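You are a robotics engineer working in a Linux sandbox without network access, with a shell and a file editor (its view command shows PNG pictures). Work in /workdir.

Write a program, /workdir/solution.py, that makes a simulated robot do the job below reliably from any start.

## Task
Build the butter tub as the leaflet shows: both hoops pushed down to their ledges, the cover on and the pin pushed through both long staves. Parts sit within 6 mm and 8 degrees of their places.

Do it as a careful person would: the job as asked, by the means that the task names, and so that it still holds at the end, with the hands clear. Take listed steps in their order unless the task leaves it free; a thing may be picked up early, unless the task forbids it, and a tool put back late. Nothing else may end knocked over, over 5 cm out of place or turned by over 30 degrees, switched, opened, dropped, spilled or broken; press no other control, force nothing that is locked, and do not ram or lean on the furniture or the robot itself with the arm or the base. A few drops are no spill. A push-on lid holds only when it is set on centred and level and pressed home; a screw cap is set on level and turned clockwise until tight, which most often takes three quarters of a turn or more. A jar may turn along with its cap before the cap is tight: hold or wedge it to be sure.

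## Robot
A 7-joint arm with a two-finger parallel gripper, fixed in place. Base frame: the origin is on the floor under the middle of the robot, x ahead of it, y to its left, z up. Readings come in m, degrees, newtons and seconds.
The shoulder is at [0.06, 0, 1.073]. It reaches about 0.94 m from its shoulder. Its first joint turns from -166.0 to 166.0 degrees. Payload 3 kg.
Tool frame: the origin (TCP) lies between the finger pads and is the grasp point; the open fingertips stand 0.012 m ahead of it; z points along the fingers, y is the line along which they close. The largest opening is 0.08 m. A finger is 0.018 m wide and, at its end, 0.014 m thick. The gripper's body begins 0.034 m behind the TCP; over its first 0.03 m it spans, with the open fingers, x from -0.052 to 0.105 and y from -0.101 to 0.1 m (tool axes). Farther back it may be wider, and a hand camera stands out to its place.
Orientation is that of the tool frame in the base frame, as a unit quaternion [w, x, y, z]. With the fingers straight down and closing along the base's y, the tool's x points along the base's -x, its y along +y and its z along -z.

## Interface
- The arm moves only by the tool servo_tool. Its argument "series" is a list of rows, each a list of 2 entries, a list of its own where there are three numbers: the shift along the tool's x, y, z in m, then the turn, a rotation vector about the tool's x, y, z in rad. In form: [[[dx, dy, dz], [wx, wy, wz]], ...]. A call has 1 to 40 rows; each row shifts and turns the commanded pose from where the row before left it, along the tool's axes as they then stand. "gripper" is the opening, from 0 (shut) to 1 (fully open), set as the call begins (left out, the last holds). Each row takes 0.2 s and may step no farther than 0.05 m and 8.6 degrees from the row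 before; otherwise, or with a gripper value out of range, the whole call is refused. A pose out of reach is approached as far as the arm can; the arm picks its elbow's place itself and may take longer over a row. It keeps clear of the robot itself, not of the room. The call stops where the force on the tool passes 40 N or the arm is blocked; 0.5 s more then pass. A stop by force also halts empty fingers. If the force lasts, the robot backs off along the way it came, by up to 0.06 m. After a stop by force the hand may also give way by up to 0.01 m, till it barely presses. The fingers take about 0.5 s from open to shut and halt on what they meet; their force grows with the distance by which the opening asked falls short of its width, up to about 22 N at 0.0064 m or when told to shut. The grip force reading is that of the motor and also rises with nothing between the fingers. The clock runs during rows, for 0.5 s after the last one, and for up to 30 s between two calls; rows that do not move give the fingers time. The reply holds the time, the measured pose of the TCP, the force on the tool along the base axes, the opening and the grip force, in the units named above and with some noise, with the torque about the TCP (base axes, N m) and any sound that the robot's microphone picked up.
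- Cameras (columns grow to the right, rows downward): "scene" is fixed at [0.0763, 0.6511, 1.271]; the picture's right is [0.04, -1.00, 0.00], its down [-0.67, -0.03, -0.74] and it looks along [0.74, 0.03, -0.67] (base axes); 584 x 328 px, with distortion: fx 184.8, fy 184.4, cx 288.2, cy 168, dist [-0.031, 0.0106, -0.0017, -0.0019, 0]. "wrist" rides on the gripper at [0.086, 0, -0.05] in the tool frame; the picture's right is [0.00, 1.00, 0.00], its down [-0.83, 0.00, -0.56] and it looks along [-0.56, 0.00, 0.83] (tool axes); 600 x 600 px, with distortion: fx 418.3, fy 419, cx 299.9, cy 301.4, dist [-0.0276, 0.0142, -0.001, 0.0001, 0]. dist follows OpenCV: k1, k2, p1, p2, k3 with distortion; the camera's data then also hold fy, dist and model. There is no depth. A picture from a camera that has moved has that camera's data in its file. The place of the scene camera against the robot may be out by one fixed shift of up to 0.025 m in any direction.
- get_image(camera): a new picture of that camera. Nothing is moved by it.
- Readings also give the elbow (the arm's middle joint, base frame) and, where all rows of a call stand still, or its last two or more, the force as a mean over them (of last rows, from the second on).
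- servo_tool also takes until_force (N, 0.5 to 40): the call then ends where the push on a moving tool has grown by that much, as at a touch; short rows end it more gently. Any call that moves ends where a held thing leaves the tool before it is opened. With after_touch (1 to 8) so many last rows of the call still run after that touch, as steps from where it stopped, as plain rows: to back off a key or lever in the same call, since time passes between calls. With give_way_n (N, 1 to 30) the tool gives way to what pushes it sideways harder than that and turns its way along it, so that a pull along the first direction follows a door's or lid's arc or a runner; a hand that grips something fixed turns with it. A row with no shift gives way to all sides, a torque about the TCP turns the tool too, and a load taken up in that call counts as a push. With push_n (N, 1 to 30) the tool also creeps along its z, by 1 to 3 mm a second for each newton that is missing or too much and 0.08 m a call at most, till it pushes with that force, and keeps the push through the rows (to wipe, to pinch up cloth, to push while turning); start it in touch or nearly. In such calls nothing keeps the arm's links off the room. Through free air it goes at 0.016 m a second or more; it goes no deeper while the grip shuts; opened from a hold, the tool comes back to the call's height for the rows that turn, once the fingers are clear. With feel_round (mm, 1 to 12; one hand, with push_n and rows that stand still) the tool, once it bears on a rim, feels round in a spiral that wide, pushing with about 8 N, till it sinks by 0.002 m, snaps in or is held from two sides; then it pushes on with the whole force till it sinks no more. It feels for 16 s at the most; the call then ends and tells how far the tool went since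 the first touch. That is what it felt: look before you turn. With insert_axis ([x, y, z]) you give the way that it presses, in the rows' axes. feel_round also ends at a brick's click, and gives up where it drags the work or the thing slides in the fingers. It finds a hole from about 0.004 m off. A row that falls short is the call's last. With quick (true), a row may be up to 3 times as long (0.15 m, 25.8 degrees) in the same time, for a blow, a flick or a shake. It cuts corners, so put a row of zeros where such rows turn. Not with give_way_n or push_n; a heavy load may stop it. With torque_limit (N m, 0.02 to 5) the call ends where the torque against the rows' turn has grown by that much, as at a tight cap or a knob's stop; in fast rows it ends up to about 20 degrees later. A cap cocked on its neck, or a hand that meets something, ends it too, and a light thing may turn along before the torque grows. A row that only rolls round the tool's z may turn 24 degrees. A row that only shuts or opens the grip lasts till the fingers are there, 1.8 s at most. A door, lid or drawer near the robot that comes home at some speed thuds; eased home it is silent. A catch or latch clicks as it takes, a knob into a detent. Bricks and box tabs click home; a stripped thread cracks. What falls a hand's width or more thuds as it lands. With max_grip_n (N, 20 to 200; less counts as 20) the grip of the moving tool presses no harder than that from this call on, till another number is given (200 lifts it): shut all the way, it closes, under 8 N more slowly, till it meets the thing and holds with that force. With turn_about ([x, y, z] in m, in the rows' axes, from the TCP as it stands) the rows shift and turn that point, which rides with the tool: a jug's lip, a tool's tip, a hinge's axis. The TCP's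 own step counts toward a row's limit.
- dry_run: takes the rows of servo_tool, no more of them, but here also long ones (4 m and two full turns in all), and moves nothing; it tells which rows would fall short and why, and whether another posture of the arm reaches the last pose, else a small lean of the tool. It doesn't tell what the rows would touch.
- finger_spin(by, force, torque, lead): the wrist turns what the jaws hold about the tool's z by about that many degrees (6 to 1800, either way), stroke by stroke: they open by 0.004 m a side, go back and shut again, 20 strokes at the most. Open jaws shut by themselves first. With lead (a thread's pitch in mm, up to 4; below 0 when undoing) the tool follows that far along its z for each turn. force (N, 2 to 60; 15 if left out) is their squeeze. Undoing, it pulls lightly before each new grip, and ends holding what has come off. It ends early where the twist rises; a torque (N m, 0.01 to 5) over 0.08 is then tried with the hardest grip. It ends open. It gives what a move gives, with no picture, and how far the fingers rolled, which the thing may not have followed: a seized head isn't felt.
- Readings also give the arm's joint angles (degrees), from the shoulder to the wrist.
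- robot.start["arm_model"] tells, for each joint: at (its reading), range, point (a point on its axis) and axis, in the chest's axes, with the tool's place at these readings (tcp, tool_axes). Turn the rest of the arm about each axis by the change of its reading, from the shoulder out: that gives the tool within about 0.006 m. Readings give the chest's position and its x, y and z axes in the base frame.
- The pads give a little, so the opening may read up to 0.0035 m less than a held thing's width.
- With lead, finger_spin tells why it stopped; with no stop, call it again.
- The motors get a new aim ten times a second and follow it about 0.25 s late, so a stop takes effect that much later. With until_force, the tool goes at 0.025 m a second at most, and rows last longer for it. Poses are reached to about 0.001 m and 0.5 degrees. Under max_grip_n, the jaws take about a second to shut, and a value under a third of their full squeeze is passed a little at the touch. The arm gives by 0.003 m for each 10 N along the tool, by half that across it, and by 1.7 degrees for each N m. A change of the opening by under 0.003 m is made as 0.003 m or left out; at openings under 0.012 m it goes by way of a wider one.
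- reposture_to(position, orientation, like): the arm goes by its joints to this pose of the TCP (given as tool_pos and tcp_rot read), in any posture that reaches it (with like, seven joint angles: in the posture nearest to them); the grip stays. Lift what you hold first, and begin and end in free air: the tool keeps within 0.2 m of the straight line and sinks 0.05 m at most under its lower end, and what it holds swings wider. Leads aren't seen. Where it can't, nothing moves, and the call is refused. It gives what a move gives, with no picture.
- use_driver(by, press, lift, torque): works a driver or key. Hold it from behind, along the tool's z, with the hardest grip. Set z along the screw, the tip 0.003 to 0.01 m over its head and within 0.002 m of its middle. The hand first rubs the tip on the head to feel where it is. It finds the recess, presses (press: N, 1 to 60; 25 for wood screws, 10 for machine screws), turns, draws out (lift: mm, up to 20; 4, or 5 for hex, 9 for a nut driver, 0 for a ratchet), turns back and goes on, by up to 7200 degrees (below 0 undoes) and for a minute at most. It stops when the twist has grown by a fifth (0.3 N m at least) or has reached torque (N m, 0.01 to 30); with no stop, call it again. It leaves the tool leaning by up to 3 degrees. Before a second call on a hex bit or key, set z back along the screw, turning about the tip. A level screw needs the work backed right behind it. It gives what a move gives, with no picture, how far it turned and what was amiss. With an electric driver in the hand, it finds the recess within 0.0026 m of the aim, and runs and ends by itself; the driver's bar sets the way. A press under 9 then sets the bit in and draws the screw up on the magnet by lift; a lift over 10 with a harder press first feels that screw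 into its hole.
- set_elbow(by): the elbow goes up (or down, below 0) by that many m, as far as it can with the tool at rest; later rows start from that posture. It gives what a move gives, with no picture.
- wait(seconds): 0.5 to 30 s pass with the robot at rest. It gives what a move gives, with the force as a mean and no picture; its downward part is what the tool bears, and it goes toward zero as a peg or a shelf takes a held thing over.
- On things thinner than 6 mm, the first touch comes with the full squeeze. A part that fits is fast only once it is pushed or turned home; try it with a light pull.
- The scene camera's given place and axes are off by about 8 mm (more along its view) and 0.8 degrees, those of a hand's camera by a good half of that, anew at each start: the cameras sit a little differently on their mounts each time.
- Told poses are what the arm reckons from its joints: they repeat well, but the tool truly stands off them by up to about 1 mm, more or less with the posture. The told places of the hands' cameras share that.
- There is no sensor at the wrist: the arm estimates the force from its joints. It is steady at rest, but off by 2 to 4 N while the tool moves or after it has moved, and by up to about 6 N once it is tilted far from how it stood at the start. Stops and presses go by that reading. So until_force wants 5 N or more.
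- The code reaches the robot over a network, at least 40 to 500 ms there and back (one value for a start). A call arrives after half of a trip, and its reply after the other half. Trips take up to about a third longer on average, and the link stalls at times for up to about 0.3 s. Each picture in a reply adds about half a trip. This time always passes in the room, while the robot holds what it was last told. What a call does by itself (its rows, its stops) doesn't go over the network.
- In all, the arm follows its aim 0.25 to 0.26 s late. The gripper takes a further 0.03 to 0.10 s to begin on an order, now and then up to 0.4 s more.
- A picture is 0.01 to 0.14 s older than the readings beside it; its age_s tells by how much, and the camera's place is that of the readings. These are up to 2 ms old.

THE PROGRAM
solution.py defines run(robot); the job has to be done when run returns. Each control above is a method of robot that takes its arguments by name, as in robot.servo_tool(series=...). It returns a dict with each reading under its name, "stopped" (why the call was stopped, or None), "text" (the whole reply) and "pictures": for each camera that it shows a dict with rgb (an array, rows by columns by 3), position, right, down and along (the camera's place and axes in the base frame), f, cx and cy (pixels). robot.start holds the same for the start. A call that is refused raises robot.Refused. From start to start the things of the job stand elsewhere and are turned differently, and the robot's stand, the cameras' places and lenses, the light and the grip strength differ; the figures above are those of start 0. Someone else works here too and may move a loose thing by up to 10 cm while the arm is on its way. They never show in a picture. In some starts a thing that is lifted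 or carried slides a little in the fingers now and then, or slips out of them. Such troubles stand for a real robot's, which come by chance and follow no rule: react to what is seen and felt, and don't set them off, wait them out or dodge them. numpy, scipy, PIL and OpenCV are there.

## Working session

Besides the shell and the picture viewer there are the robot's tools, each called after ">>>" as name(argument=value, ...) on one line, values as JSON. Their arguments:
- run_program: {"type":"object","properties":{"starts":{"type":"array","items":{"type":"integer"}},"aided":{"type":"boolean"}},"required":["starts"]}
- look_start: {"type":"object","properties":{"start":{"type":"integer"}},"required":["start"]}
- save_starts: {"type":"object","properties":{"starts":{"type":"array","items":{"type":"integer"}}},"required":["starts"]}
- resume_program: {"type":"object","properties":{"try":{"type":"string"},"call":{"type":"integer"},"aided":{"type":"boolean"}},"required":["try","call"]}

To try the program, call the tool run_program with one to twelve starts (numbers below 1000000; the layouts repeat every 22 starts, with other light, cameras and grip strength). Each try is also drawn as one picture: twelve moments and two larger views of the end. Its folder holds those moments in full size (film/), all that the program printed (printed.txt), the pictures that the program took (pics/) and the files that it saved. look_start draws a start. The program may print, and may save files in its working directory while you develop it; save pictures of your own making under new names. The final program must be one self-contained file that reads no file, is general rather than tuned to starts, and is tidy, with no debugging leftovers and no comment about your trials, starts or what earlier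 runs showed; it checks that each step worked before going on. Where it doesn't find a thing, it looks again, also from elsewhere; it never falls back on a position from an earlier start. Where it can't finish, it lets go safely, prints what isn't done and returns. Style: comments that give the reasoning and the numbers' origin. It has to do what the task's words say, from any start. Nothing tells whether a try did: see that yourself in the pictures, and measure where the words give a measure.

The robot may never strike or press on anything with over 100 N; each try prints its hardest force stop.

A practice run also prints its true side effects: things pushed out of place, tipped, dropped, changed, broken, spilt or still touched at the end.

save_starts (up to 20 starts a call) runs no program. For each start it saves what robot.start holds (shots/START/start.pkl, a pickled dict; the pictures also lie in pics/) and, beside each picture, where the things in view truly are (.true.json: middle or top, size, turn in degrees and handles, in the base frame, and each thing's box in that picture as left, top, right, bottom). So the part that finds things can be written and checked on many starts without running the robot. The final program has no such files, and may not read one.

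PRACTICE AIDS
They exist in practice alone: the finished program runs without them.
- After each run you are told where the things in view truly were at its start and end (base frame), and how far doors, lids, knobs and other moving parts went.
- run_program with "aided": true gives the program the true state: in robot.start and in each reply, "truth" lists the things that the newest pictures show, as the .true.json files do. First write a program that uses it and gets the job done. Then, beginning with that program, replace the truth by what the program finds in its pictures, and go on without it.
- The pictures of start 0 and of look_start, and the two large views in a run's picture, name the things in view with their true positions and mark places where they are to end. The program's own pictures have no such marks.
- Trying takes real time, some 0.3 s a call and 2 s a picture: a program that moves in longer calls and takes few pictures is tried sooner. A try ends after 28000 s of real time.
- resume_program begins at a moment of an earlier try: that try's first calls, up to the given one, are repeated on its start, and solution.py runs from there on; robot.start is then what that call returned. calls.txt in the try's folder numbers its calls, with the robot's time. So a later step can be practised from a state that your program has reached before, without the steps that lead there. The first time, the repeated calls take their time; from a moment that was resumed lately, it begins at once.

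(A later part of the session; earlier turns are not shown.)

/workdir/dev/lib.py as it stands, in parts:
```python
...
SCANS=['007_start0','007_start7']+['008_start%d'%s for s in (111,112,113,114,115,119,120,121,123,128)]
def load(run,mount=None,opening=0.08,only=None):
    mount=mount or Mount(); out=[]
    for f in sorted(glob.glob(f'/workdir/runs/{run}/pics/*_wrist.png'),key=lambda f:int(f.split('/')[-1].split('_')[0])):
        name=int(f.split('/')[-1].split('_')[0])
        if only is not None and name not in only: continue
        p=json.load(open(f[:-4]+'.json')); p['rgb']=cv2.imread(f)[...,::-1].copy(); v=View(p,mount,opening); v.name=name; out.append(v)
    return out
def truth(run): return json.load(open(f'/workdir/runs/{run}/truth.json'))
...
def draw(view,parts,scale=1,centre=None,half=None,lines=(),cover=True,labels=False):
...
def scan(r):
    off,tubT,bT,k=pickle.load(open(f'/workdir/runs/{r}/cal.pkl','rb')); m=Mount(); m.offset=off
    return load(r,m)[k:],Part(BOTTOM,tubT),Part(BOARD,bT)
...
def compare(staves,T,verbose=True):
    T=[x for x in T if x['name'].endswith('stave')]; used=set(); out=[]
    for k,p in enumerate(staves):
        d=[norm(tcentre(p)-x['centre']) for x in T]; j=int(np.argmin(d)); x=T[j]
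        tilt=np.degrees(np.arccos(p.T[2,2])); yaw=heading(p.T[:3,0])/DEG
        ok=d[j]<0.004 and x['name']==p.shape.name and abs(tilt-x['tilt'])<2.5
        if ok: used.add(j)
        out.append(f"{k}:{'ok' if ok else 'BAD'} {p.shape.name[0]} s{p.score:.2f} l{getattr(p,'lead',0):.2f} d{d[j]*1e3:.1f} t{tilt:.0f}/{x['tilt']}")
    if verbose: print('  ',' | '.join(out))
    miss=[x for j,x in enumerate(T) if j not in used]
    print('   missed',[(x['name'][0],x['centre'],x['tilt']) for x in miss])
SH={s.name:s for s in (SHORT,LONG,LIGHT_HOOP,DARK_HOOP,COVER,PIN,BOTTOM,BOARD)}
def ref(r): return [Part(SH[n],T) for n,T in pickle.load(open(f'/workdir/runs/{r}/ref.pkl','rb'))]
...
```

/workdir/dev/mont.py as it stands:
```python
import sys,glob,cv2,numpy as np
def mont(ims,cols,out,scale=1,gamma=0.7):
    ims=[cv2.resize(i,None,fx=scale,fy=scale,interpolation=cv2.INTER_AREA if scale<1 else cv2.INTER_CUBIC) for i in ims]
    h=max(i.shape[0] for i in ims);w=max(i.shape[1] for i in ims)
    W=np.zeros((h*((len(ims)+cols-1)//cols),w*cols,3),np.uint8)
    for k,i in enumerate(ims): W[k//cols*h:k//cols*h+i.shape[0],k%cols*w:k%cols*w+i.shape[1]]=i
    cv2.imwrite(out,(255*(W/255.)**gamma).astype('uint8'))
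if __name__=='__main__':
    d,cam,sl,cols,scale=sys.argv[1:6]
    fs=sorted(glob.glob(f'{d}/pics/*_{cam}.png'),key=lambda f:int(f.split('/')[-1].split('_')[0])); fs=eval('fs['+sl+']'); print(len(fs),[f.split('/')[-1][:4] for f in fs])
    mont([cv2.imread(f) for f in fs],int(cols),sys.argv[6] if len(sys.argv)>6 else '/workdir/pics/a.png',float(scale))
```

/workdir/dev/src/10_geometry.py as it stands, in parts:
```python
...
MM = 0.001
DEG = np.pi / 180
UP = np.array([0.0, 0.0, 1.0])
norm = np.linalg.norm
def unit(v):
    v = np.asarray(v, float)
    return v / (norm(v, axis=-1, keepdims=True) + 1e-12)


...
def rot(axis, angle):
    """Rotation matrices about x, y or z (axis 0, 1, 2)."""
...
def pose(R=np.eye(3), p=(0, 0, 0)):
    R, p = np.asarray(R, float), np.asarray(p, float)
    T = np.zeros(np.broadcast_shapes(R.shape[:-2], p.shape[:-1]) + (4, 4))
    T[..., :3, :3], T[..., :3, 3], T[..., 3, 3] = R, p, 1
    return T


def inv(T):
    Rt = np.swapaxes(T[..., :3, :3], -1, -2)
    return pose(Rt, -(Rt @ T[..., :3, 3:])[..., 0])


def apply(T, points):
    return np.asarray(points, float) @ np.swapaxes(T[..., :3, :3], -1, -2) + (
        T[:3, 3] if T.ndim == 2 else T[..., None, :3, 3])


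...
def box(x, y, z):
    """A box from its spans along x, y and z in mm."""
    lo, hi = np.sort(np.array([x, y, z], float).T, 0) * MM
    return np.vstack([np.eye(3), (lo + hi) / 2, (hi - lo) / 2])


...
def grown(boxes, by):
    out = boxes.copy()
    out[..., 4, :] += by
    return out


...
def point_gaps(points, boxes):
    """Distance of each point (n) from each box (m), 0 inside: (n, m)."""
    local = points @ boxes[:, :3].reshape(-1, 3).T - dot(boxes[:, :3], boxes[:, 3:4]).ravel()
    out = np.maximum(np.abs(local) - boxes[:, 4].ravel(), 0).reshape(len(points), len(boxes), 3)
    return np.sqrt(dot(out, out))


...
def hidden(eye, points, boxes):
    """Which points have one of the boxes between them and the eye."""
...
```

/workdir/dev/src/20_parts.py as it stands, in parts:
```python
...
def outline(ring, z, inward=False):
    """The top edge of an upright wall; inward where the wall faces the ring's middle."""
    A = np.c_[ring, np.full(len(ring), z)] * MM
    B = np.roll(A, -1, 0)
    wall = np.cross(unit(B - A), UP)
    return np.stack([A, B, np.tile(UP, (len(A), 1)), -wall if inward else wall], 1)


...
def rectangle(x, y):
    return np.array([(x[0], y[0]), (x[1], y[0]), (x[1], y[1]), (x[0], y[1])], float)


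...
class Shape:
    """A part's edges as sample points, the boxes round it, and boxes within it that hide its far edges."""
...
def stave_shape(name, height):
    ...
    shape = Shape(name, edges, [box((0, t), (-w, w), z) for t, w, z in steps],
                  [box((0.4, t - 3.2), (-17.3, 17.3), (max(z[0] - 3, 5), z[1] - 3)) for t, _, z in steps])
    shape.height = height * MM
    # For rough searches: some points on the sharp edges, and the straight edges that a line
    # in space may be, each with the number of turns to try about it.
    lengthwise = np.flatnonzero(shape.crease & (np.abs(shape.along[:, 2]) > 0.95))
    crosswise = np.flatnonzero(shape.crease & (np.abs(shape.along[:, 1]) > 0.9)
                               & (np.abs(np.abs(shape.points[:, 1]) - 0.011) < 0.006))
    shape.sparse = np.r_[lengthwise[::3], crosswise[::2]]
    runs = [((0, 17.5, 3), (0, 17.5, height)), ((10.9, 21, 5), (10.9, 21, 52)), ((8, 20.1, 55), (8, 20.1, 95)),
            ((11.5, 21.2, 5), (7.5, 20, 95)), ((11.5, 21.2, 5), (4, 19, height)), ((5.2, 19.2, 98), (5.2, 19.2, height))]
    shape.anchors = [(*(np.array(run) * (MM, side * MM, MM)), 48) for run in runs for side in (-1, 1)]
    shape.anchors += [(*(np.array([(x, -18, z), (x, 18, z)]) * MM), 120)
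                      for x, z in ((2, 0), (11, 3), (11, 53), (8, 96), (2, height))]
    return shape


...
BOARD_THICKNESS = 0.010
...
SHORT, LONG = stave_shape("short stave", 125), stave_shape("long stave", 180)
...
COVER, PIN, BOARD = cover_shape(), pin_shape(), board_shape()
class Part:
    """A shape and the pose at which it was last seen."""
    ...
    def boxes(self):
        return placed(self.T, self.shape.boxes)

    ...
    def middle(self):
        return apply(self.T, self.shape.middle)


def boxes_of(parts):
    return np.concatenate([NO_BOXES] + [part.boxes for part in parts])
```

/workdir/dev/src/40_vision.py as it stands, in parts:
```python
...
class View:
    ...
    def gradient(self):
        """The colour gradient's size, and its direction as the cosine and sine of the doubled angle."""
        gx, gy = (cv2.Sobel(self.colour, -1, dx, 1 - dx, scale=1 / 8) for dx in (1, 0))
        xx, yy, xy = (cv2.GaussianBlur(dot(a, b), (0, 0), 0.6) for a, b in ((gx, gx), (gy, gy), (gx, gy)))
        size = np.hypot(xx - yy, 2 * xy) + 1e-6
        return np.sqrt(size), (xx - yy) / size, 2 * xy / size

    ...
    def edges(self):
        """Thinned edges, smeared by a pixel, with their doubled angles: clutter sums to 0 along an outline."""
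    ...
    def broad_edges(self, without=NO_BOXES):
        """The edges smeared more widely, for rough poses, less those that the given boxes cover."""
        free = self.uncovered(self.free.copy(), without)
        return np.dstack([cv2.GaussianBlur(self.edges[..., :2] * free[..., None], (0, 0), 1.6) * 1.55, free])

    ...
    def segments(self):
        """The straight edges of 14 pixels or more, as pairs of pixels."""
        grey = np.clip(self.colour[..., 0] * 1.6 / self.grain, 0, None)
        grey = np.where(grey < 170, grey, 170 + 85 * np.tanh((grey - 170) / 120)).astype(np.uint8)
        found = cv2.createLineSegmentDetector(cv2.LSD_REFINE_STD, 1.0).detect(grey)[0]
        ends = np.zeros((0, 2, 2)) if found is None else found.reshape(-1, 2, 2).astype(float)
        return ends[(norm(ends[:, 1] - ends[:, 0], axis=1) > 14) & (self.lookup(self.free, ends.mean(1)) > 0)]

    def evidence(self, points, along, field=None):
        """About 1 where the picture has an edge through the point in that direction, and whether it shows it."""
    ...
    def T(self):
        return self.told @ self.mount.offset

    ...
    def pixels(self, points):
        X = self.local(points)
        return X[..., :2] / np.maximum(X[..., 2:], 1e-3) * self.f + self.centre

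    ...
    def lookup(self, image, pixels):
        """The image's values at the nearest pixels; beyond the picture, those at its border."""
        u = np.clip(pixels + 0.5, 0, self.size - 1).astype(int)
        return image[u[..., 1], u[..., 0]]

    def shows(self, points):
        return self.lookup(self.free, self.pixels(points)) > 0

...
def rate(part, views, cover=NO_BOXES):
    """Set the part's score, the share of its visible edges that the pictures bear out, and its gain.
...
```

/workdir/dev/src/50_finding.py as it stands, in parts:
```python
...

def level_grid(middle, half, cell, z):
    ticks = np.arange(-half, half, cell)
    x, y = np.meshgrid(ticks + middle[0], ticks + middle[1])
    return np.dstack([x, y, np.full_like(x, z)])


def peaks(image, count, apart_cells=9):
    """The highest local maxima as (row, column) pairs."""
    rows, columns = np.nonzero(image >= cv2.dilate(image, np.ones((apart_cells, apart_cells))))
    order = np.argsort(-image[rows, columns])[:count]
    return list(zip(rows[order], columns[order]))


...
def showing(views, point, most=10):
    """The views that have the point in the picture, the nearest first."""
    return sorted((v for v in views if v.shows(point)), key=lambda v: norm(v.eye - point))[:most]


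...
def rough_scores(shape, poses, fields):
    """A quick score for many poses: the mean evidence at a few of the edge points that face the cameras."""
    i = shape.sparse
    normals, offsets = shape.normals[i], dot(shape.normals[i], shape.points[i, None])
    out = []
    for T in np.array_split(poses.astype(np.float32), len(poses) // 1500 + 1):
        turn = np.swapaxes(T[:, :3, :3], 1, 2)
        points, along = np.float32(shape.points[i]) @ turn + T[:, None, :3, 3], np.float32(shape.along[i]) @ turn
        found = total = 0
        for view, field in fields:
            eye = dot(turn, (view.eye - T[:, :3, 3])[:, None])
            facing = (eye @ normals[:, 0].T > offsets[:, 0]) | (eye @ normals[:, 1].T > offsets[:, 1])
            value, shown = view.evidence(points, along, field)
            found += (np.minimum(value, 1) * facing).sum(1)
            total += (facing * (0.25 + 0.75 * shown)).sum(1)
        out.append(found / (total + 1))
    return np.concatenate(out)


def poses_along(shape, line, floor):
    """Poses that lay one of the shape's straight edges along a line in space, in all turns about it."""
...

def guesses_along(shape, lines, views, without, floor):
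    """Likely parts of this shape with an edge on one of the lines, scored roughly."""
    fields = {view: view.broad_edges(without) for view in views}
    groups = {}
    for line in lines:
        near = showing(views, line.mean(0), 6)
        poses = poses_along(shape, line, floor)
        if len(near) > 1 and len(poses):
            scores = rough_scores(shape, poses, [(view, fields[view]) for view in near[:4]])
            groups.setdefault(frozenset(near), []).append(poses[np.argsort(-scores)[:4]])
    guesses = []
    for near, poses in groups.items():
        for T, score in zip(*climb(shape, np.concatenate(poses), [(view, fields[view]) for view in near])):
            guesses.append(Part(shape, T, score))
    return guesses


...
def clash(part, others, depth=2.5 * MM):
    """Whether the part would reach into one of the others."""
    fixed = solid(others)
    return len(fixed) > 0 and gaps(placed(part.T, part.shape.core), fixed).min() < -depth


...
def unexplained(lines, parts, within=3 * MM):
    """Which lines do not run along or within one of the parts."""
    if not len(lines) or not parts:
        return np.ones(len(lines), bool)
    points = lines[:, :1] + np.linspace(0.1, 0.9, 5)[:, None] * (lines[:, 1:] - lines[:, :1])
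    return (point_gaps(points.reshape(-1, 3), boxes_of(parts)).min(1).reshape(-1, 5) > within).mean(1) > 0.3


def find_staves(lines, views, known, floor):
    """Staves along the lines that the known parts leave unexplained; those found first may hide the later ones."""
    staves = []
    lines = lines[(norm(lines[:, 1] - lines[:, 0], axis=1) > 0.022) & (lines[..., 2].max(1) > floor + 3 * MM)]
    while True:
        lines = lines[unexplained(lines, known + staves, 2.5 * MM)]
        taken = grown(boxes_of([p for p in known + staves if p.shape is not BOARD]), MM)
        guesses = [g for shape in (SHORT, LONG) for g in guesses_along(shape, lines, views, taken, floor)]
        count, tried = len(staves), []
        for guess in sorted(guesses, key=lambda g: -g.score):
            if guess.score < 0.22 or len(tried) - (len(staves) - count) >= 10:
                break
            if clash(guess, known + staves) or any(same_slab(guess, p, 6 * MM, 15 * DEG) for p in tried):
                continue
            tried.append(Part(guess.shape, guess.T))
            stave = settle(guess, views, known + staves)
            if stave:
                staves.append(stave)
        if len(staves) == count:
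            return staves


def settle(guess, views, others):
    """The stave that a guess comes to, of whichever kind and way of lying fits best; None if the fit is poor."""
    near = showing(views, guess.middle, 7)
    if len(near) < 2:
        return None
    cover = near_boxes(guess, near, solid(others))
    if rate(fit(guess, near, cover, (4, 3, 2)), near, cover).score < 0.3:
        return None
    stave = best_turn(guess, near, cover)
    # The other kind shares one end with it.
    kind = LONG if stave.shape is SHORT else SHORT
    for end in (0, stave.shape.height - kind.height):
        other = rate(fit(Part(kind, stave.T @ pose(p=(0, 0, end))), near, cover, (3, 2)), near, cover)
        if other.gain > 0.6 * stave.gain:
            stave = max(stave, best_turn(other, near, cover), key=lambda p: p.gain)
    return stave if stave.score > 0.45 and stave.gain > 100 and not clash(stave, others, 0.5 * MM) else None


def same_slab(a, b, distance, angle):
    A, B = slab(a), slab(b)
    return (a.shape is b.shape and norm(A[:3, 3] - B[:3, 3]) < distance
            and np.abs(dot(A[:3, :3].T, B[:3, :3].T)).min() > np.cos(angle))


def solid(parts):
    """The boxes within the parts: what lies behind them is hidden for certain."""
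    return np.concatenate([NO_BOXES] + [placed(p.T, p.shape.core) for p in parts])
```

View /workdir/pics/a.png

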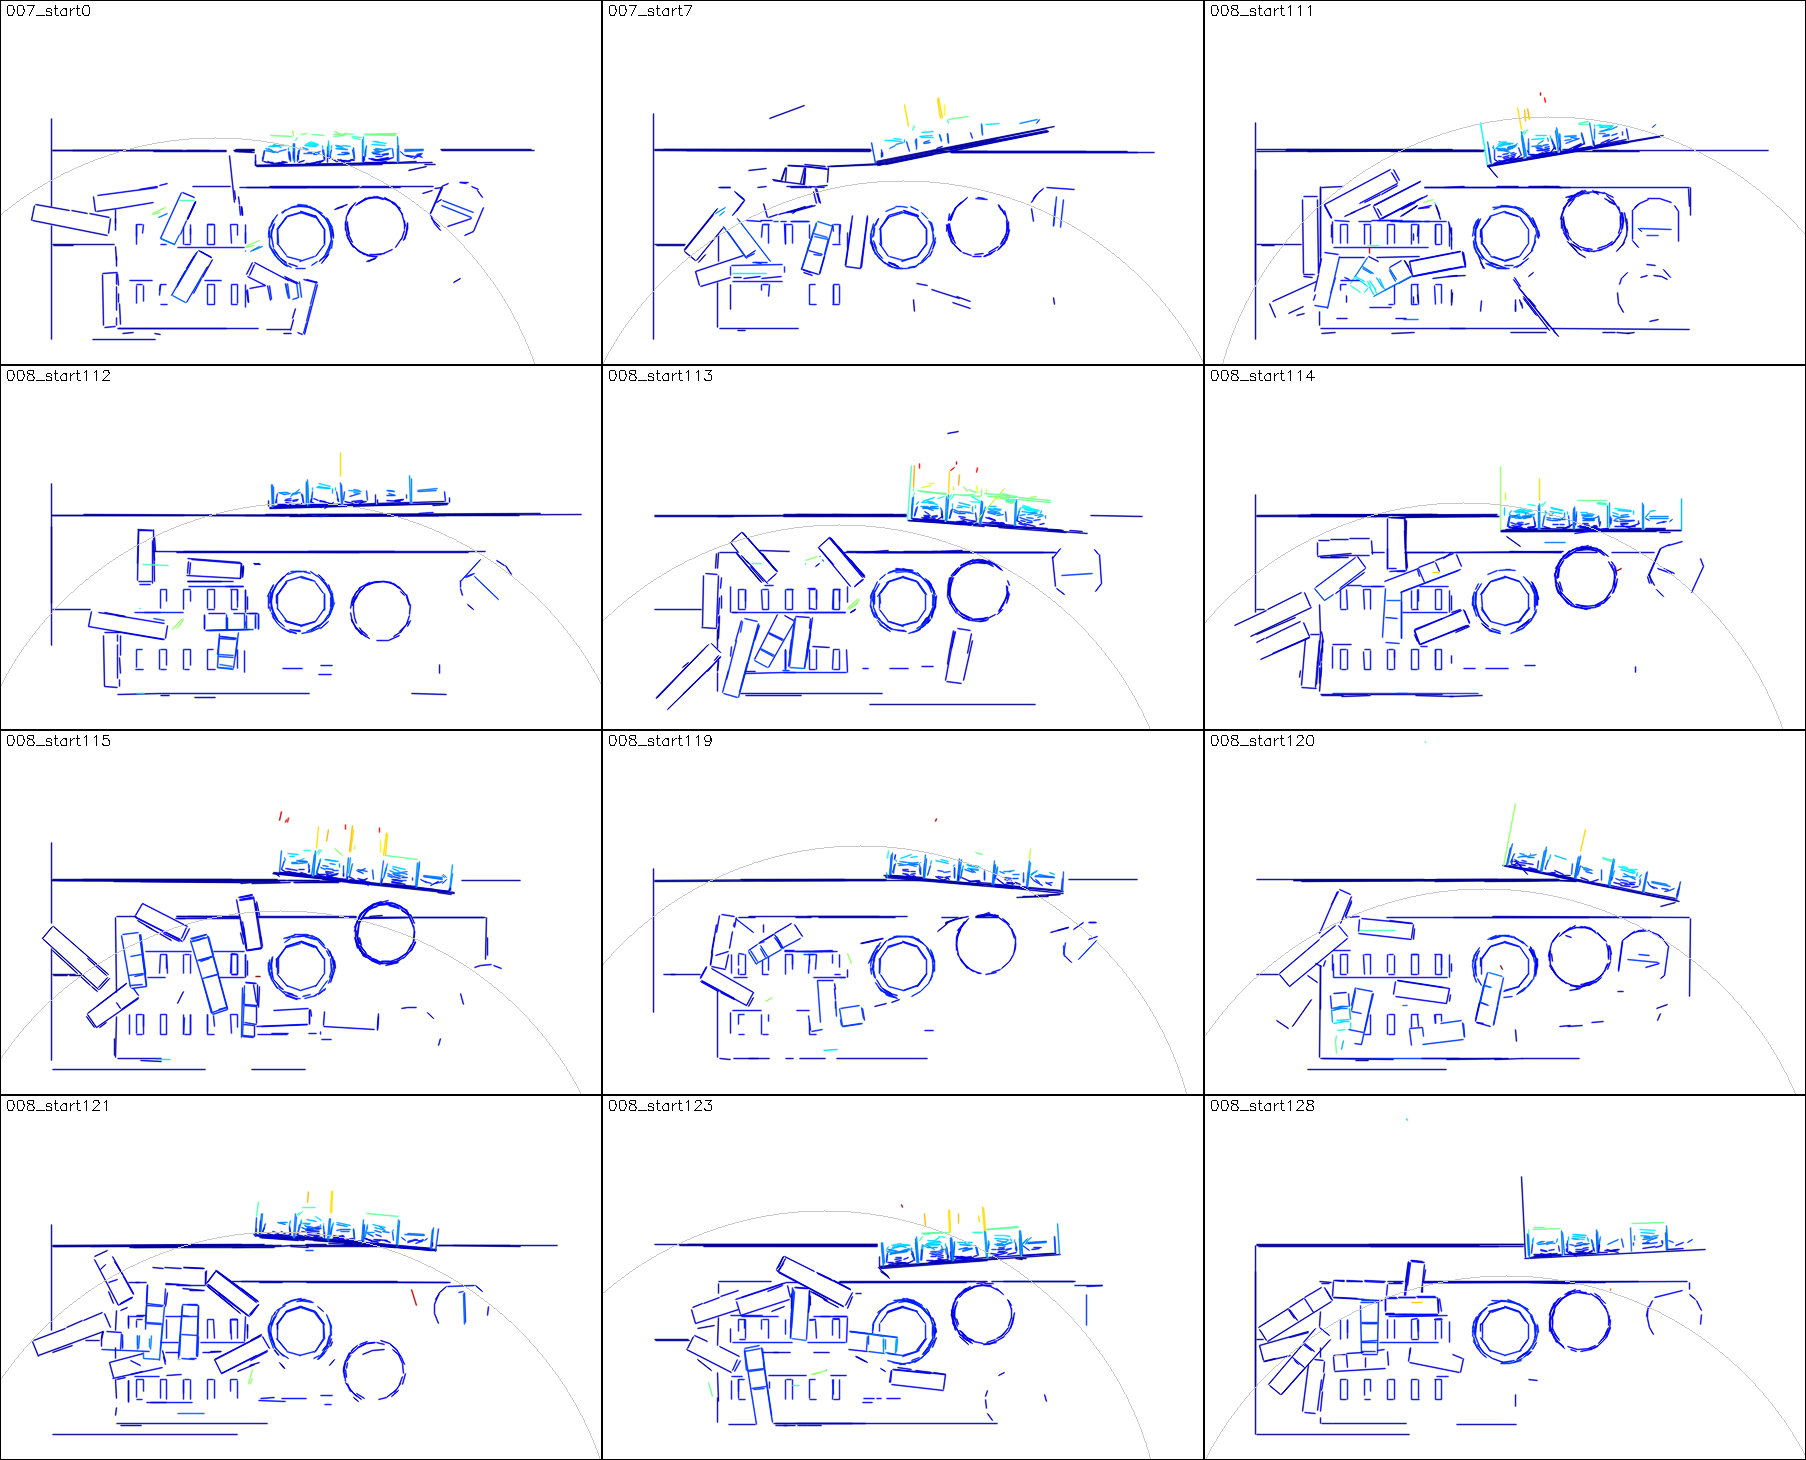

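```bash
cd /workdir/dev; python3 - <<'E'
s=open('src/50_finding.py').read()
s=s.replace('''def guesses_along(shape, lines, views, without, floor):
    """Likely parts of this shape with an edge on one of the lines, scored roughly."""
    fields = {view: view.broad_edges(without) for view in views}
    groups = {}
    for line in lines:
        near = showing(views, line.mean(0), 6)
        poses = poses_along(shape, line, floor)
        if len(near) > 1 and len(poses):
''','''def upright_edges(fields, grid, count=25):
    """Places on a level grid above which the pictures show an upright edge.

    A standing stave is seen end on from above, so its sides seldom give long segments.
    """
    found = looks = 0
    for height in np.linspace(0.03, 0.12, 6):
        for view, field in fields.items():
            value, shown = view.evidence(grid + np.float32(height * UP), UP, field)
            found, looks = found + np.minimum(value, 1), looks + shown
    return [grid[cell] for cell in peaks(np.float32(found / (looks + 12)), count, 7)]


def poses_standing(shape, foot, heights):
    """Poses of a stave that stands with one of its sides at this place."""
    turns = pose(rot(2, np.arange(36) * 10 * DEG))
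    return np.concatenate([pose(p=(*foot[:2], z)) @ turns @ pose(p=(-4 * MM, side * 0.019, 0))
                           for z in heights for side in (-1, 1)])


def rough_guesses(shape, seeds, fields):
    """Parts with rough scores, from the best few poses of each seed (an array of poses)."""
    groups = {}
    for poses in filter(len, seeds):
        near = showing(fields, apply(poses, shape.middle[None])[:, 0].mean(0), 7)
        if len(near) > 1:
''').replace("for view in near[:4]])","for view in near[:5]])")
a=s.index("def find_staves("); b=s.index("def settle")
s=s[:a]+'''def find_staves(lines, views, known, floor, grid, wanted):
    """Up to so many staves that the known parts leave unexplained; those found first may hide the later ones."""
    staves = []
    lines = lines[(norm(lines[:, 1] - lines[:, 0], axis=1) > 0.022) & (lines[..., 2].max(1) > floor + 3 * MM)]
    tried = []
    for attempt in range(4):
        lines = lines[unexplained(lines, known + staves, 2.5 * MM)]
        taken = grown(boxes_of([p for p in known + staves if p.shape is not BOARD]), 1.5 * MM)
        fields = {view: view.broad_edges(taken) for view in views}
        feet = upright_edges(fields, grid) if attempt else []
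        guesses = []
        for shape in (SHORT, LONG):
            seeds = [poses_along(shape, line, floor) for line in lines]
            seeds += [poses_standing(shape, foot, (floor, floor + BOARD_THICKNESS)) for foot in feet]
            guesses += rough_guesses(shape, seeds, fields)
        count, misses = len(staves), 0
        for guess in sorted(guesses, key=lambda g: -g.score):
            if guess.score < 0.15 or misses >= (12 if attempt else 3) or len(staves) >= wanted:
                break
            if clash(guess, known + staves) or any(same_slab(guess, p, 6 * MM, 15 * DEG) for p in tried):
                continue
            start, stave = Part(guess.shape, guess.T), settle(guess, views, known + staves)
            if stave:
                staves.append(stave)
            else:
                misses += 1
                tried += [start] * (attempt > 0)
        if len(staves) >= wanted or (attempt and len(staves) == count):
            break
    return staves


def plain_face(stave, views, cover):
    """How much edge, and what hue, the views show on the stave's broad faces, away from its own edges."""
    y, z = np.meshgrid((-9, -3, 3, 9), [h for h in np.r_[14:46:6, 63:90:6, 106:146:6] if h * MM < stave.shape.height - 0.01])
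    busy, colours = [], []
    for view in views:
        facing = unit(apply(inv(stave.T), view.eye) - stave.shape.middle)[0]
        if abs(facing) > 0.3:
            x = (facing > 0) * np.where(z < 53, 14, np.where(z < 96, 11, 8))
            points = apply(stave.T, np.c_[x.ravel(), y.ravel(), z.ravel()] * MM)
            u = view.pixels(points[view.shows(points) & ~hidden(view.eye, points, cover)])
            busy.append(view.lookup(view.gradient[0], u) > 3.5 * view.grain)
            colours.append(view.lookup(view.colour, u))
    if sum(map(len, busy)) < 20:
        return 1.0, np.ones(3)
    return np.concatenate(busy).mean(), np.median(np.concatenate(colours), 0)


def find_leaflet(lines, board):
    """The leaflet's stand as a part with one box: its page is the sloping plane that holds the most line length."""
    floor = board.T[2, 3] - BOARD_THICKNESS
    lines = lines[(apply(inv(board.T), lines.mean(1))[:, 1] > 0.12) & (lines[..., 2].mean(1) > floor + 0.015)]
    length = norm(lines[:, 1] - lines[:, 0], axis=1)
    best, most = None, 0.5
    for yaw in np.arange(-40, 41, 1.0) * DEG:
        for slope in np.arange(14, 47, 2.0) * DEG:
            R = board.T[:3, :3] @ rot(2, yaw) @ rot(0, -slope)
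            depth = lines @ R[:, 1]
            on = np.abs(depth[:, 0] - depth[:, 1]) < 4 * MM
            near = np.abs(depth[on, 0] - depth[on, :1]) < 3 * MM
            if on.any() and (near @ length[on]).max() > most:
                most = (near @ length[on]).max()
                best = R, lines[on][near[(near @ length[on]).argmax()]].reshape(-1, 3) @ R
    if best is None:
        return None
    R, on = best
    # An A3 page, 420 by 297 mm: what has not been seen of its width may lie on either side.
    left, right = on[:, 0].min() / MM, on[:, 0].max() / MM
    depth = np.median(on[:, 1])
    foot = (floor - R[2, 1] * depth) / R[2, 2] / MM
    page = box((min(left, right - 420) - 8, max(right, left + 420) + 8), (depth / MM - 5, depth / MM + 150), (foot - 20, foot + 310))
    return Part(Shape("leaflet", [outline(rectangle((0, 10), (0, 10)), 0)], [page], [page]), pose(R))


'''+s[b:]
s=s.replace('''    return stave if stave.score > 0.45 and stave.gain > 100 and not clash(stave, others, 0.5 * MM) else None
''','''    stave.face = plain_face(stave, near, cover)
    return stave if stave.score > 0.45 and stave.gain > 100 and stave.face[0] < 0.25 and not clash(stave, others, 0.5 * MM) else None
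''')
s=s.replace('''def level_grid(middle, half, cell, z):
    ticks = np.arange(-half, half, cell)
    x, y = np.meshgrid(ticks + middle[0], ticks + middle[1])
    return np.dstack([x, y, np.full_like(x, z)])
''','''def level_grid(middle, half, cell, z):
    ticks = np.arange(-half, half, cell)
    x, y = np.meshgrid(ticks + middle[0], ticks + middle[1])
    return np.dstack([x, y, np.full_like(x, z)]).astype(np.float32)
''')
open('src/50_finding.py','w').write(s)
s=open('lib.py').read()
s=s.replace("""d{d[j]*1e3:.1f} t{tilt:.0f}/{x['tilt']}")""","""d{d[j]*1e3:.1f} t{tilt:.0f}/{x['tilt']}"+(f" g{p.gain:.0f} b{p.face[0]:.2f} c{p.face[1][0]:.0f},{p.face[1][1]/p.face[1][0]:.2f},{p.face[1][2]/p.face[1][0]:.2f}" if hasattr(p,'face') else ''))""").replace("print('  ',' | '.join(out))","print('  ',' | '.join(out if verbose==2 else [o for o,p in zip(out,staves) if 'BAD' in o or p.score<0.62]))")
open('lib.py','w').write(s)
E
cat > st.py <<'E'
from lib import *
for r in [SCANS[int(a)] for a in sys.argv[1:]] or SCANS:
    V,tub,b=scan(r); t=time.time(); floor=tub.T[2,3]-BOARD_THICKNESS
    W=V[:-8]
    L,votes=pickle.load(open(f'/workdir/runs/{r}/lines.pkl','rb'))
    lf=find_leaflet(L,b); t1=time.time()-t
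    x,y=np.meshgrid(np.arange(-.62,.2,.003),np.arange(-.25,.22,.003)); grid=np.float32(apply(b.T,np.dstack([x,y,0*x])))
    S=find_staves(L[apply(inv(b.T),L.mean(1))[:,0]<0.2],W,[tub,b,lf],floor,grid,10); print(r,len(L),len(S),round(t1,1),round(time.time()-t,1),(lf.shape.boxes[0,4]*2).round(3),round(np.degrees(np.arccos(lf.T[2,2]))))
    compare(S,truth(r))
    pickle.dump([(p.shape.name,p.T) for p in S],open(f'/workdir/runs/{r}/staves.pkl','wb'))
    if len(sys.argv)==2: mont([draw(v,S,1,labels=True) for v in W[4:10]],3,'/workdir/pics/a.png',1,0.7); mont([draw(v,[],1,lines=L) for v in W[4:10]],3,'/workdir/pics/b.png',1,0.7)
E
(python3 st.py 0 1 2 3 4 5 > o1.txt 2>&1 & python3 st.py 6 7 8 9 10 11 > o2.txt 2>&1; wait); cat o1.txt o2.txt
```

```text
007_start0 958 8 0.1 12.4 [0.455 0.155 0.33 ] 30
   4:ok l s0.53 l0.55 d0.6 t94/94 g1232 b0.02 c85,0.25,-0.29 | 6:ok s s0.59 l1.24 d0.4 t0/0 g1230 b0.00 c65,0.27,-0.32 | 7:ok s s0.61 l0.80 d0.4 t90/90 g1785 b0.05 c73,0.27,-0.31
   missed [('s', [0.477, 0.227, 0.736], 93), ('s', [0.402, 0.523, 0.792], 0)]
007_start7 750 8 0.0 25.2 [0.455 0.155 0.33 ] 30
   3:ok s s0.58 l0.24 d2.3 t94/94 g1360 b0.02 c84,0.35,-0.33 | 4:ok l s0.56 l0.62 d3.2 t96/96 g1280 b0.06 c87,0.35,-0.34 | 5:ok s s0.52 l0.70 d2.9 t94/94 g897 b0.11 c80,0.35,-0.34 | 6:ok l s0.58 l1.14 d2.9 t72/72 g1552 b0.10 c78,0.34,-0.35 | 7:BAD l s0.45 l0.09 d176.2 t90/0 g690 b0.08 c64,0.39,-0.31
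   missed [('s', [0.24, 0.559, 0.792], 0), ('s', [0.163, 0.636, 0.792], 0), ('s', [0.224, 0.646, 0.751], 85)]
008_start111 1081 8 0.1 19.2 [0.436 0.155 0.33 ] 30
   0:ok l s0.61 l0.18 d2.1 t93/93 g1455 b0.00 c115,0.25,-0.29
   missed [('s', [0.012, 0.56, 0.794], 14), ('s', [0.271, 0.613, 0.792], 0)]
008_start112 826 8 0.0 27.0 [0.437 0.155 0.33 ] 30
   
   missed [('s', [0.214, 0.554, 0.792], 0), ('s', [0.209, 0.723, 0.792], 0)]
008_start113 1130 10 0.1 10.2 [0.489 0.155 0.33 ] 30
   9:ok s s0.59 l1.21 d1.9 t0/0 g1268 b0.08 c84,0.32,-0.35
   missed []
008_start114 1074 10 0.1 24.9 [0.438 0.155 0.33 ] 30
   9:BAD l s0.49 l0.01 d132.1 t90/94 g661 b0.19 c91,0.31,-0.30
   missed [('s', [0.093, 0.629, 0.731], 90)]
008_start115 1113 10 0.1 11.8 [0.445 0.155 0.33 ] 30
   
   missed []
008_start119 796 10 0.1 20.2 [0.436 0.155 0.33 ] 30
   5:ok s s0.62 l1.18 d1.7 t0/0 g1357 b0.04 c94,0.22,-0.28 | 8:BAD l s0.48 l0.03 d123.7 t90/0 g616 b0.17 c67,0.27,-0.24 | 9:BAD l s0.53 l0.02 d94.4 t90/0 g932 b0.06 c65,0.27,-0.24
   missed [('s', [0.287, 0.389, 0.792], 0), ('s', [0.205, 0.382, 0.792], 0)]
008_start120 833 9 0.1 13.0 [0.444 0.155 0.33 ] 30
   
   missed [('s', [0.143, 0.552, 0.793], 31)]
008_start121 943 10 0.1 18.9 [0.437 0.155 0.33 ] 30
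   
   missed []
008_start123 1139 10 0.1 22.7 [0.437 0.155 0.33 ] 30
   9:BAD l s0.46 l0.22 d141.2 t90/0 g797 b0.18 c64,0.35,-0.30
   missed [('s', [0.508, -0.083, 0.782], 0)]
008_start128 887 9 0.1 19.0 [0.672 0.155 0.33 ] 30
   7:ok s s0.61 l0.60 d1.5 t90/90 g1334 b0.04 c94,0.24,-0.29
   missed [('s', [0.445, 0.688, 0.736], 94)]
```

```bash
cd /workdir/dev; cat > t.py <<'E'
from lib import *
ims=[]
for r in SCANS:
    V,tub,b=scan(r); W=V[:-8]; floor=tub.T[2,3]-BOARD_THICKNESS
    S=[Part(SH[n],T) for n,T in pickle.load(open(f'/workdir/runs/{r}/staves.pkl','rb'))]; R=ref(r)
    good=[p for p in R if any(same_slab(p,q,4*MM,5*DEG) for q in S)]; miss=[p for p in R if p not in good]
    if not miss: continue
    L,votes=pickle.load(open(f'/workdir/runs/{r}/lines.pkl','rb')); lf=find_leaflet(L,b); known=[tub,b,lf]+good
    L=L[(norm(L[:, 1] - L[:, 0], axis=1) > 0.022) & (L[..., 2].max(1) > floor + 3 * MM)&(apply(inv(b.T),L.mean(1))[:,0]<0.2)]; L=L[unexplained(L,known,2.5*MM)]
    x,y=np.meshgrid(np.arange(-.62,.2,.003),np.arange(-.25,.22,.003)); grid=np.float32(apply(b.T,np.dstack([x,y,0*x])))
    F={v:v.broad_edges(grown(boxes_of([tub,lf]+good),1.5*MM)) for v in W}; feet=upright_edges(F,grid); G=[]
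    for sh in (SHORT,LONG): G+=rough_guesses(sh,[poses_along(sh,l,floor) for l in L]+[poses_standing(sh,f,(floor,floor+.01)) for f in feet],F)
    G.sort(key=lambda g:-g.score); print(r,len(L),'top',[round(float(g.score),2) for g in G[:60:10]])
    for p in miss:
        near=showing(F,p.middle,7); sc=rough_scores(p.shape,p.T[None],[(v,F[v]) for v in near])[0]
        hits=[(k,round(float(g.score),2)) for k,g in enumerate(G) if same_slab(g,p,6*MM,15*DEG)]
        q=settle(Part(p.shape,p.T),W,known); fd=point_gaps(np.array(feet)+[0,0,.03],p.boxes).min(1)
        pp=rate(Part(p.shape,p.T),near,solid(known))
        print('   t%.0f rough %.2f'%(np.degrees(np.arccos(p.T[2,2])),sc),hits[:3],'feet',np.flatnonzero(fd<.004),'lines',(~unexplained(L,[p])).sum(),'settle',q and round(q.score,2),round(pp.score,2),plain_face(pp,near,solid(known))[0].round(2))
        if len(ims)<28: ims+=[draw(v,[],1.1,p.middle,110) for v in near[:7]]+[np.zeros((9,9,3),'uint8')]*(7-len(near))
mont(ims,7,'/workdir/pics/a.png',1,0.7)
E
python3 t.py
```

```text
007_start0 98 top [0.61, 0.57, 0.55, 0.53, 0.52, 0.49]
   t92 rough 0.53 [(25, 0.54), (27, 0.54), (29, 0.54)] feet [] lines 8 settle 0.59 0.59 0.02
   t0 rough 0.36 [(135, 0.36), (141, 0.35), (143, 0.35)] feet [ 8 11] lines 4 settle 0.54 0.54 0.0
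007_start7 129 top [0.58, 0.51, 0.49, 0.47, 0.46, 0.45]
   t0 rough 0.44 [(59, 0.44), (65, 0.44), (118, 0.42)] feet [ 6 11] lines 2 settle None 0.6 0.26
   t0 rough 0.40 [(135, 0.41), (136, 0.41), (167, 0.39)] feet [10 12 13] lines 0 settle None 0.56 0.29
   t85 rough 0.17 [(188, 0.38), (236, 0.36), (273, 0.35)] feet [] lines 5 settle 0.52 0.52 0.25
008_start111 125 top [0.6, 0.54, 0.51, 0.48, 0.46, 0.45]
   t14 rough 0.38 [(383, 0.3), (681, 0.23)] feet [] lines 1 settle None 0.63 0.36
   t0 rough 0.44 [(52, 0.45), (70, 0.44), (72, 0.44)] feet [3 6] lines 14 settle 0.54 0.54 0.2
008_start112 139 top [0.66, 0.57, 0.52, 0.5, 0.49, 0.48]
   t0 rough 0.51 [(27, 0.51), (34, 0.5), (44, 0.48)] feet [8 9] lines 1 settle None 0.72 0.22
   t0 rough 0.43 [(83, 0.43), (89, 0.42), (94, 0.42)] feet [ 1  7 17] lines 3 settle 0.69 0.69 0.23
008_start114 164 top [0.68, 0.66, 0.65, 0.58, 0.55, 0.54]
   t90 rough 0.68 [(0, 0.68), (1, 0.68), (2, 0.68)] feet [] lines 10 settle None 0.72 0.0
008_start119 78 top [0.68, 0.48, 0.46, 0.43, 0.43, 0.41]
   t0 rough 0.35 [(137, 0.35), (141, 0.35), (194, 0.31)] feet [ 5 12] lines 1 settle 0.62 0.62 0.16
   t0 rough 0.42 [(49, 0.41), (52, 0.41), (53, 0.41)] feet [0 1] lines 2 settle None 0.72 0.25
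008_start120 97 top [0.52, 0.49, 0.45, 0.43, 0.41, 0.4]
   t31 rough 0.50 [(1, 0.51), (7, 0.5), (9, 0.49)] feet [] lines 3 settle None 0.75 0.26
008_start123 128 top [0.64, 0.54, 0.52, 0.51, 0.5, 0.48]
   t0 rough 0.57 [(5, 0.55), (6, 0.55), (8, 0.54)] feet [6 9] lines 2 settle None 0.64 0.31
008_start128 114 top [0.53, 0.5, 0.49, 0.47, 0.46, 0.44]
   t94 rough 0.45 [(22, 0.49), (28, 0.48), (29, 0.47)] feet [] lines 9 settle None 0.67 0.06
```

View /workdir/pics/a.png

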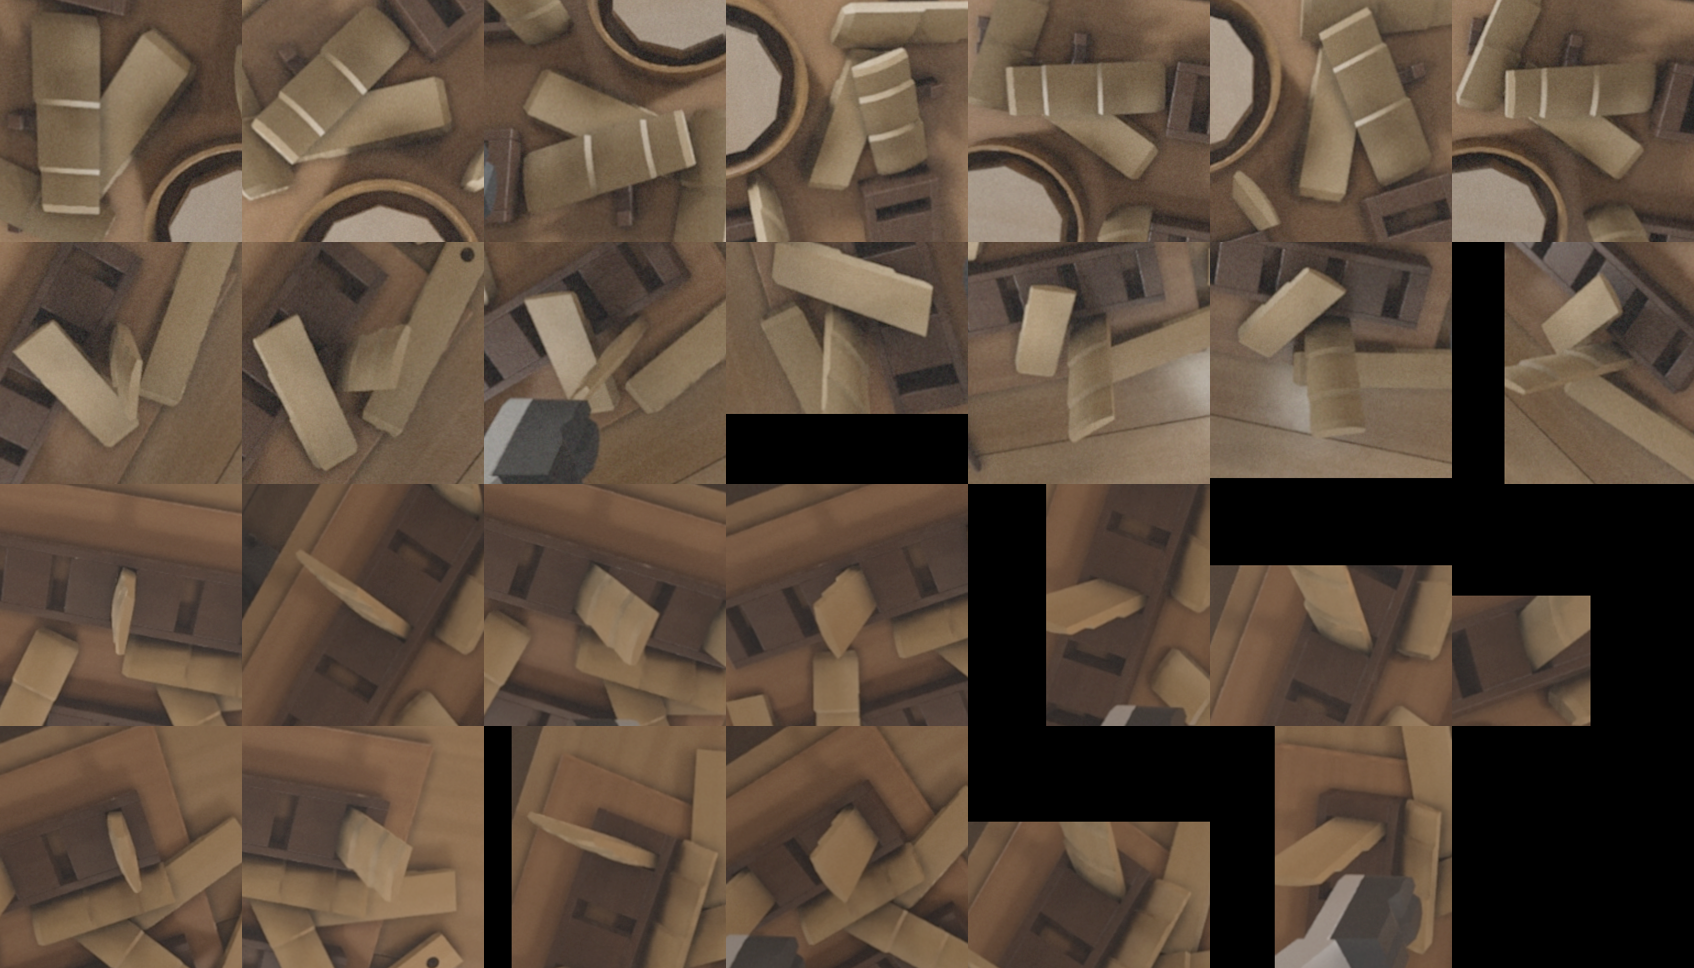

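```bash
cd /workdir/dev; python3 - <<'E'
s=open('src/50_finding.py').read()
s=s.replace('''            found += (np.minimum(value, 1) * facing).sum(1)
            total += (facing * (0.25 + 0.75 * shown)).sum(1)
        out.append(found / (total + 1))
''','''            found += np.minimum(value, 1) * facing
            total += facing * (0.25 + 0.75 * shown)
        # A guess that merely runs along one strong line must not pass for a part: its weakest region counts double.
        shares = found @ shape.regions / (total @ shape.regions + 1)
        out.append(0.6 * shares.mean(1) + 0.4 * shares.min(1))
''')
s=s.replace("if abs(facing) > 0.3:","if abs(facing) > 0.55:").replace("return 1.0, np.ones(3)","return 0.0, np.ones(3)")
s=s.replace("misses >= (12 if attempt else 3)","misses >= (25 if attempt else 3)").replace("near, cover).score < 0.3:","near, cover).score < 0.35:")
s=s.replace("return stave if stave.score > 0.45 and stave.gain > 100 and stave.face[0] < 0.25 and not clash(stave, others, 0.5 * MM) else None","return stave if stave.score > 0.48 and stave.lead > 0.1 and stave.face[0] < 0.25 and not clash(stave, others, 1.5 * MM) else None")
open('src/50_finding.py','w').write(s)
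s=open('src/20_parts.py').read()
s=s.replace('''    runs = [((0, 17.5, 3)''','''    y, z = shape.points[shape.sparse, 1:].T
    side = np.arange(len(y)) < len(lengthwise[::3])
    shape.regions = np.float32([side & (y > 0), side & (y < 0), ~side & (np.abs(z - shape.middle[2]) > 0.058)]).T
    runs = [((0, 17.5, 3)''')
s=s.replace("    shape.sparse = np.r_[lengthwise[::3], crosswise[::2]]\n","    crosswise = crosswise[np.abs(shape.points[crosswise, 2] - shape.middle[2]) > 0.058]\n    shape.sparse = np.r_[lengthwise[::3], crosswise]\n").replace("~side & (np.abs(z - shape.middle[2]) > 0.058)]","~side]").replace("    y, z = shape.points[shape.sparse, 1:].T\n","    y = shape.points[shape.sparse, 1]\n")
open('src/20_parts.py','w').write(s)
E
python3 -c "
from lib import *
print(SHORT.regions.sum(0),LONG.regions.sum(0)); print(SHORT.points[SHORT.sparse][-12:]*1e3)"
(python3 st.py 0 1 2 3 4 5 > o1.txt 2>&1 & python3 st.py 6 7 8 9 10 11 > o2.txt 2>&1; wait); cat o1.txt o2.txt
```

```text
[12. 16. 20.] [18. 24. 20.]
[[ 11.3689  11.2117   0.    ]
 [ 10.228   15.6964   0.    ]
 [  0.      14.5833 125.    ]
 [  0.       8.75   125.    ]
 [  0.      -8.75   125.    ]
 [  0.     -14.5833 125.    ]
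 [  3.7691 -16.2379 125.    ]
 [  4.7988 -11.5985 125.    ]
 [  5.4852  -6.9591 125.    ]
 [  5.4852   6.9591 125.    ]
 [  4.7988  11.5985 125.    ]
 [  3.7691  16.2379 125.    ]]
007_start0 958 10 0.1 13.2 [0.455 0.155 0.33 ] 30
   4:ok l s0.53 l0.56 d0.6 t94/94 g1233 b0.02 c85,0.25,-0.29 | 5:ok s s0.59 l1.24 d0.4 t0/0 g1230 b0.00 c1,1.00,1.00 | 6:ok s s0.58 l0.83 d0.4 t90/90 g1714 b0.07 c73,0.26,-0.31 | 8:ok s s0.54 l1.34 d0.6 t0/0 g1050 b0.00 c61,0.30,-0.32 | 9:ok s s0.59 l0.37 d0.6 t92/93 g1143 b0.02 c93,0.24,-0.29
   missed []
007_start7 750 10 0.0 26.4 [0.455 0.155 0.33 ] 30
   3:ok s s0.58 l0.24 d2.3 t94/94 g1361 b0.02 c84,0.35,-0.33 | 4:ok l s0.56 l0.62 d3.2 t96/96 g1282 b0.04 c87,0.35,-0.34 | 5:ok s s0.52 l0.97 d3.2 t85/85 g1001 b0.25 c65,0.35,-0.33 | 8:ok s s0.60 l0.99 d2.1 t0/0 g1033 b0.20 c68,0.27,-0.29 | 9:ok s s0.55 l1.07 d2.4 t0/0 g738 b0.00 c1,1.00,1.00
   missed []
008_start111 1081 9 0.1 19.0 [0.436 0.155 0.33 ] 30
   0:ok l s0.61 l0.18 d2.1 t93/93 g1461 b0.00 c115,0.24,-0.29 | 7:ok s s0.54 l1.34 d1.6 t0/0 g1228 b0.19 c111,0.20,-0.28
   missed [('s', [0.012, 0.56, 0.794], 14)]
008_start112 826 10 0.1 22.0 [0.437 0.155 0.33 ] 30
   3:BAD s s0.51 l0.59 d0.7 t88/94 g929 b0.00 c111,0.22,-0.31
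   missed [('s', [0.363, 0.591, 0.736], 94)]
008_start113 1130 10 0.1 9.8 [0.489 0.155 0.33 ] 30
   9:ok s s0.59 l1.21 d1.9 t0/0 g1265 b0.04 c85,0.32,-0.34
   missed []
008_start114 1074 10 0.1 10.9 [0.438 0.155 0.33 ] 30
   
   missed []
008_start115 1113 10 0.1 13.2 [0.445 0.155 0.33 ] 30
   
   missed []
008_start119 796 10 0.1 15.6 [0.436 0.155 0.33 ] 30
   
   missed []
008_start120 833 9 0.1 12.6 [0.444 0.155 0.33 ] 30
   
   missed [('s', [0.143, 0.552, 0.793], 31)]
008_start121 943 10 0.1 8.9 [0.437 0.155 0.33 ] 30
   9:BAD l s0.51 l0.17 d169.6 t88/90 g858 b0.00 c1,1.00,1.00
   missed [('s', [0.377, 0.652, 0.733], 91)]
008_start123 1139 10 0.1 16.5 [0.437 0.155 0.33 ] 30
   
   missed []
008_start128 887 9 0.1 13.9 [0.672 0.155 0.33 ] 30
   7:ok s s0.61 l0.60 d1.5 t90/90 g1344 b0.04 c94,0.24,-0.29
   missed [('s', [0.445, 0.688, 0.736], 94)]
```

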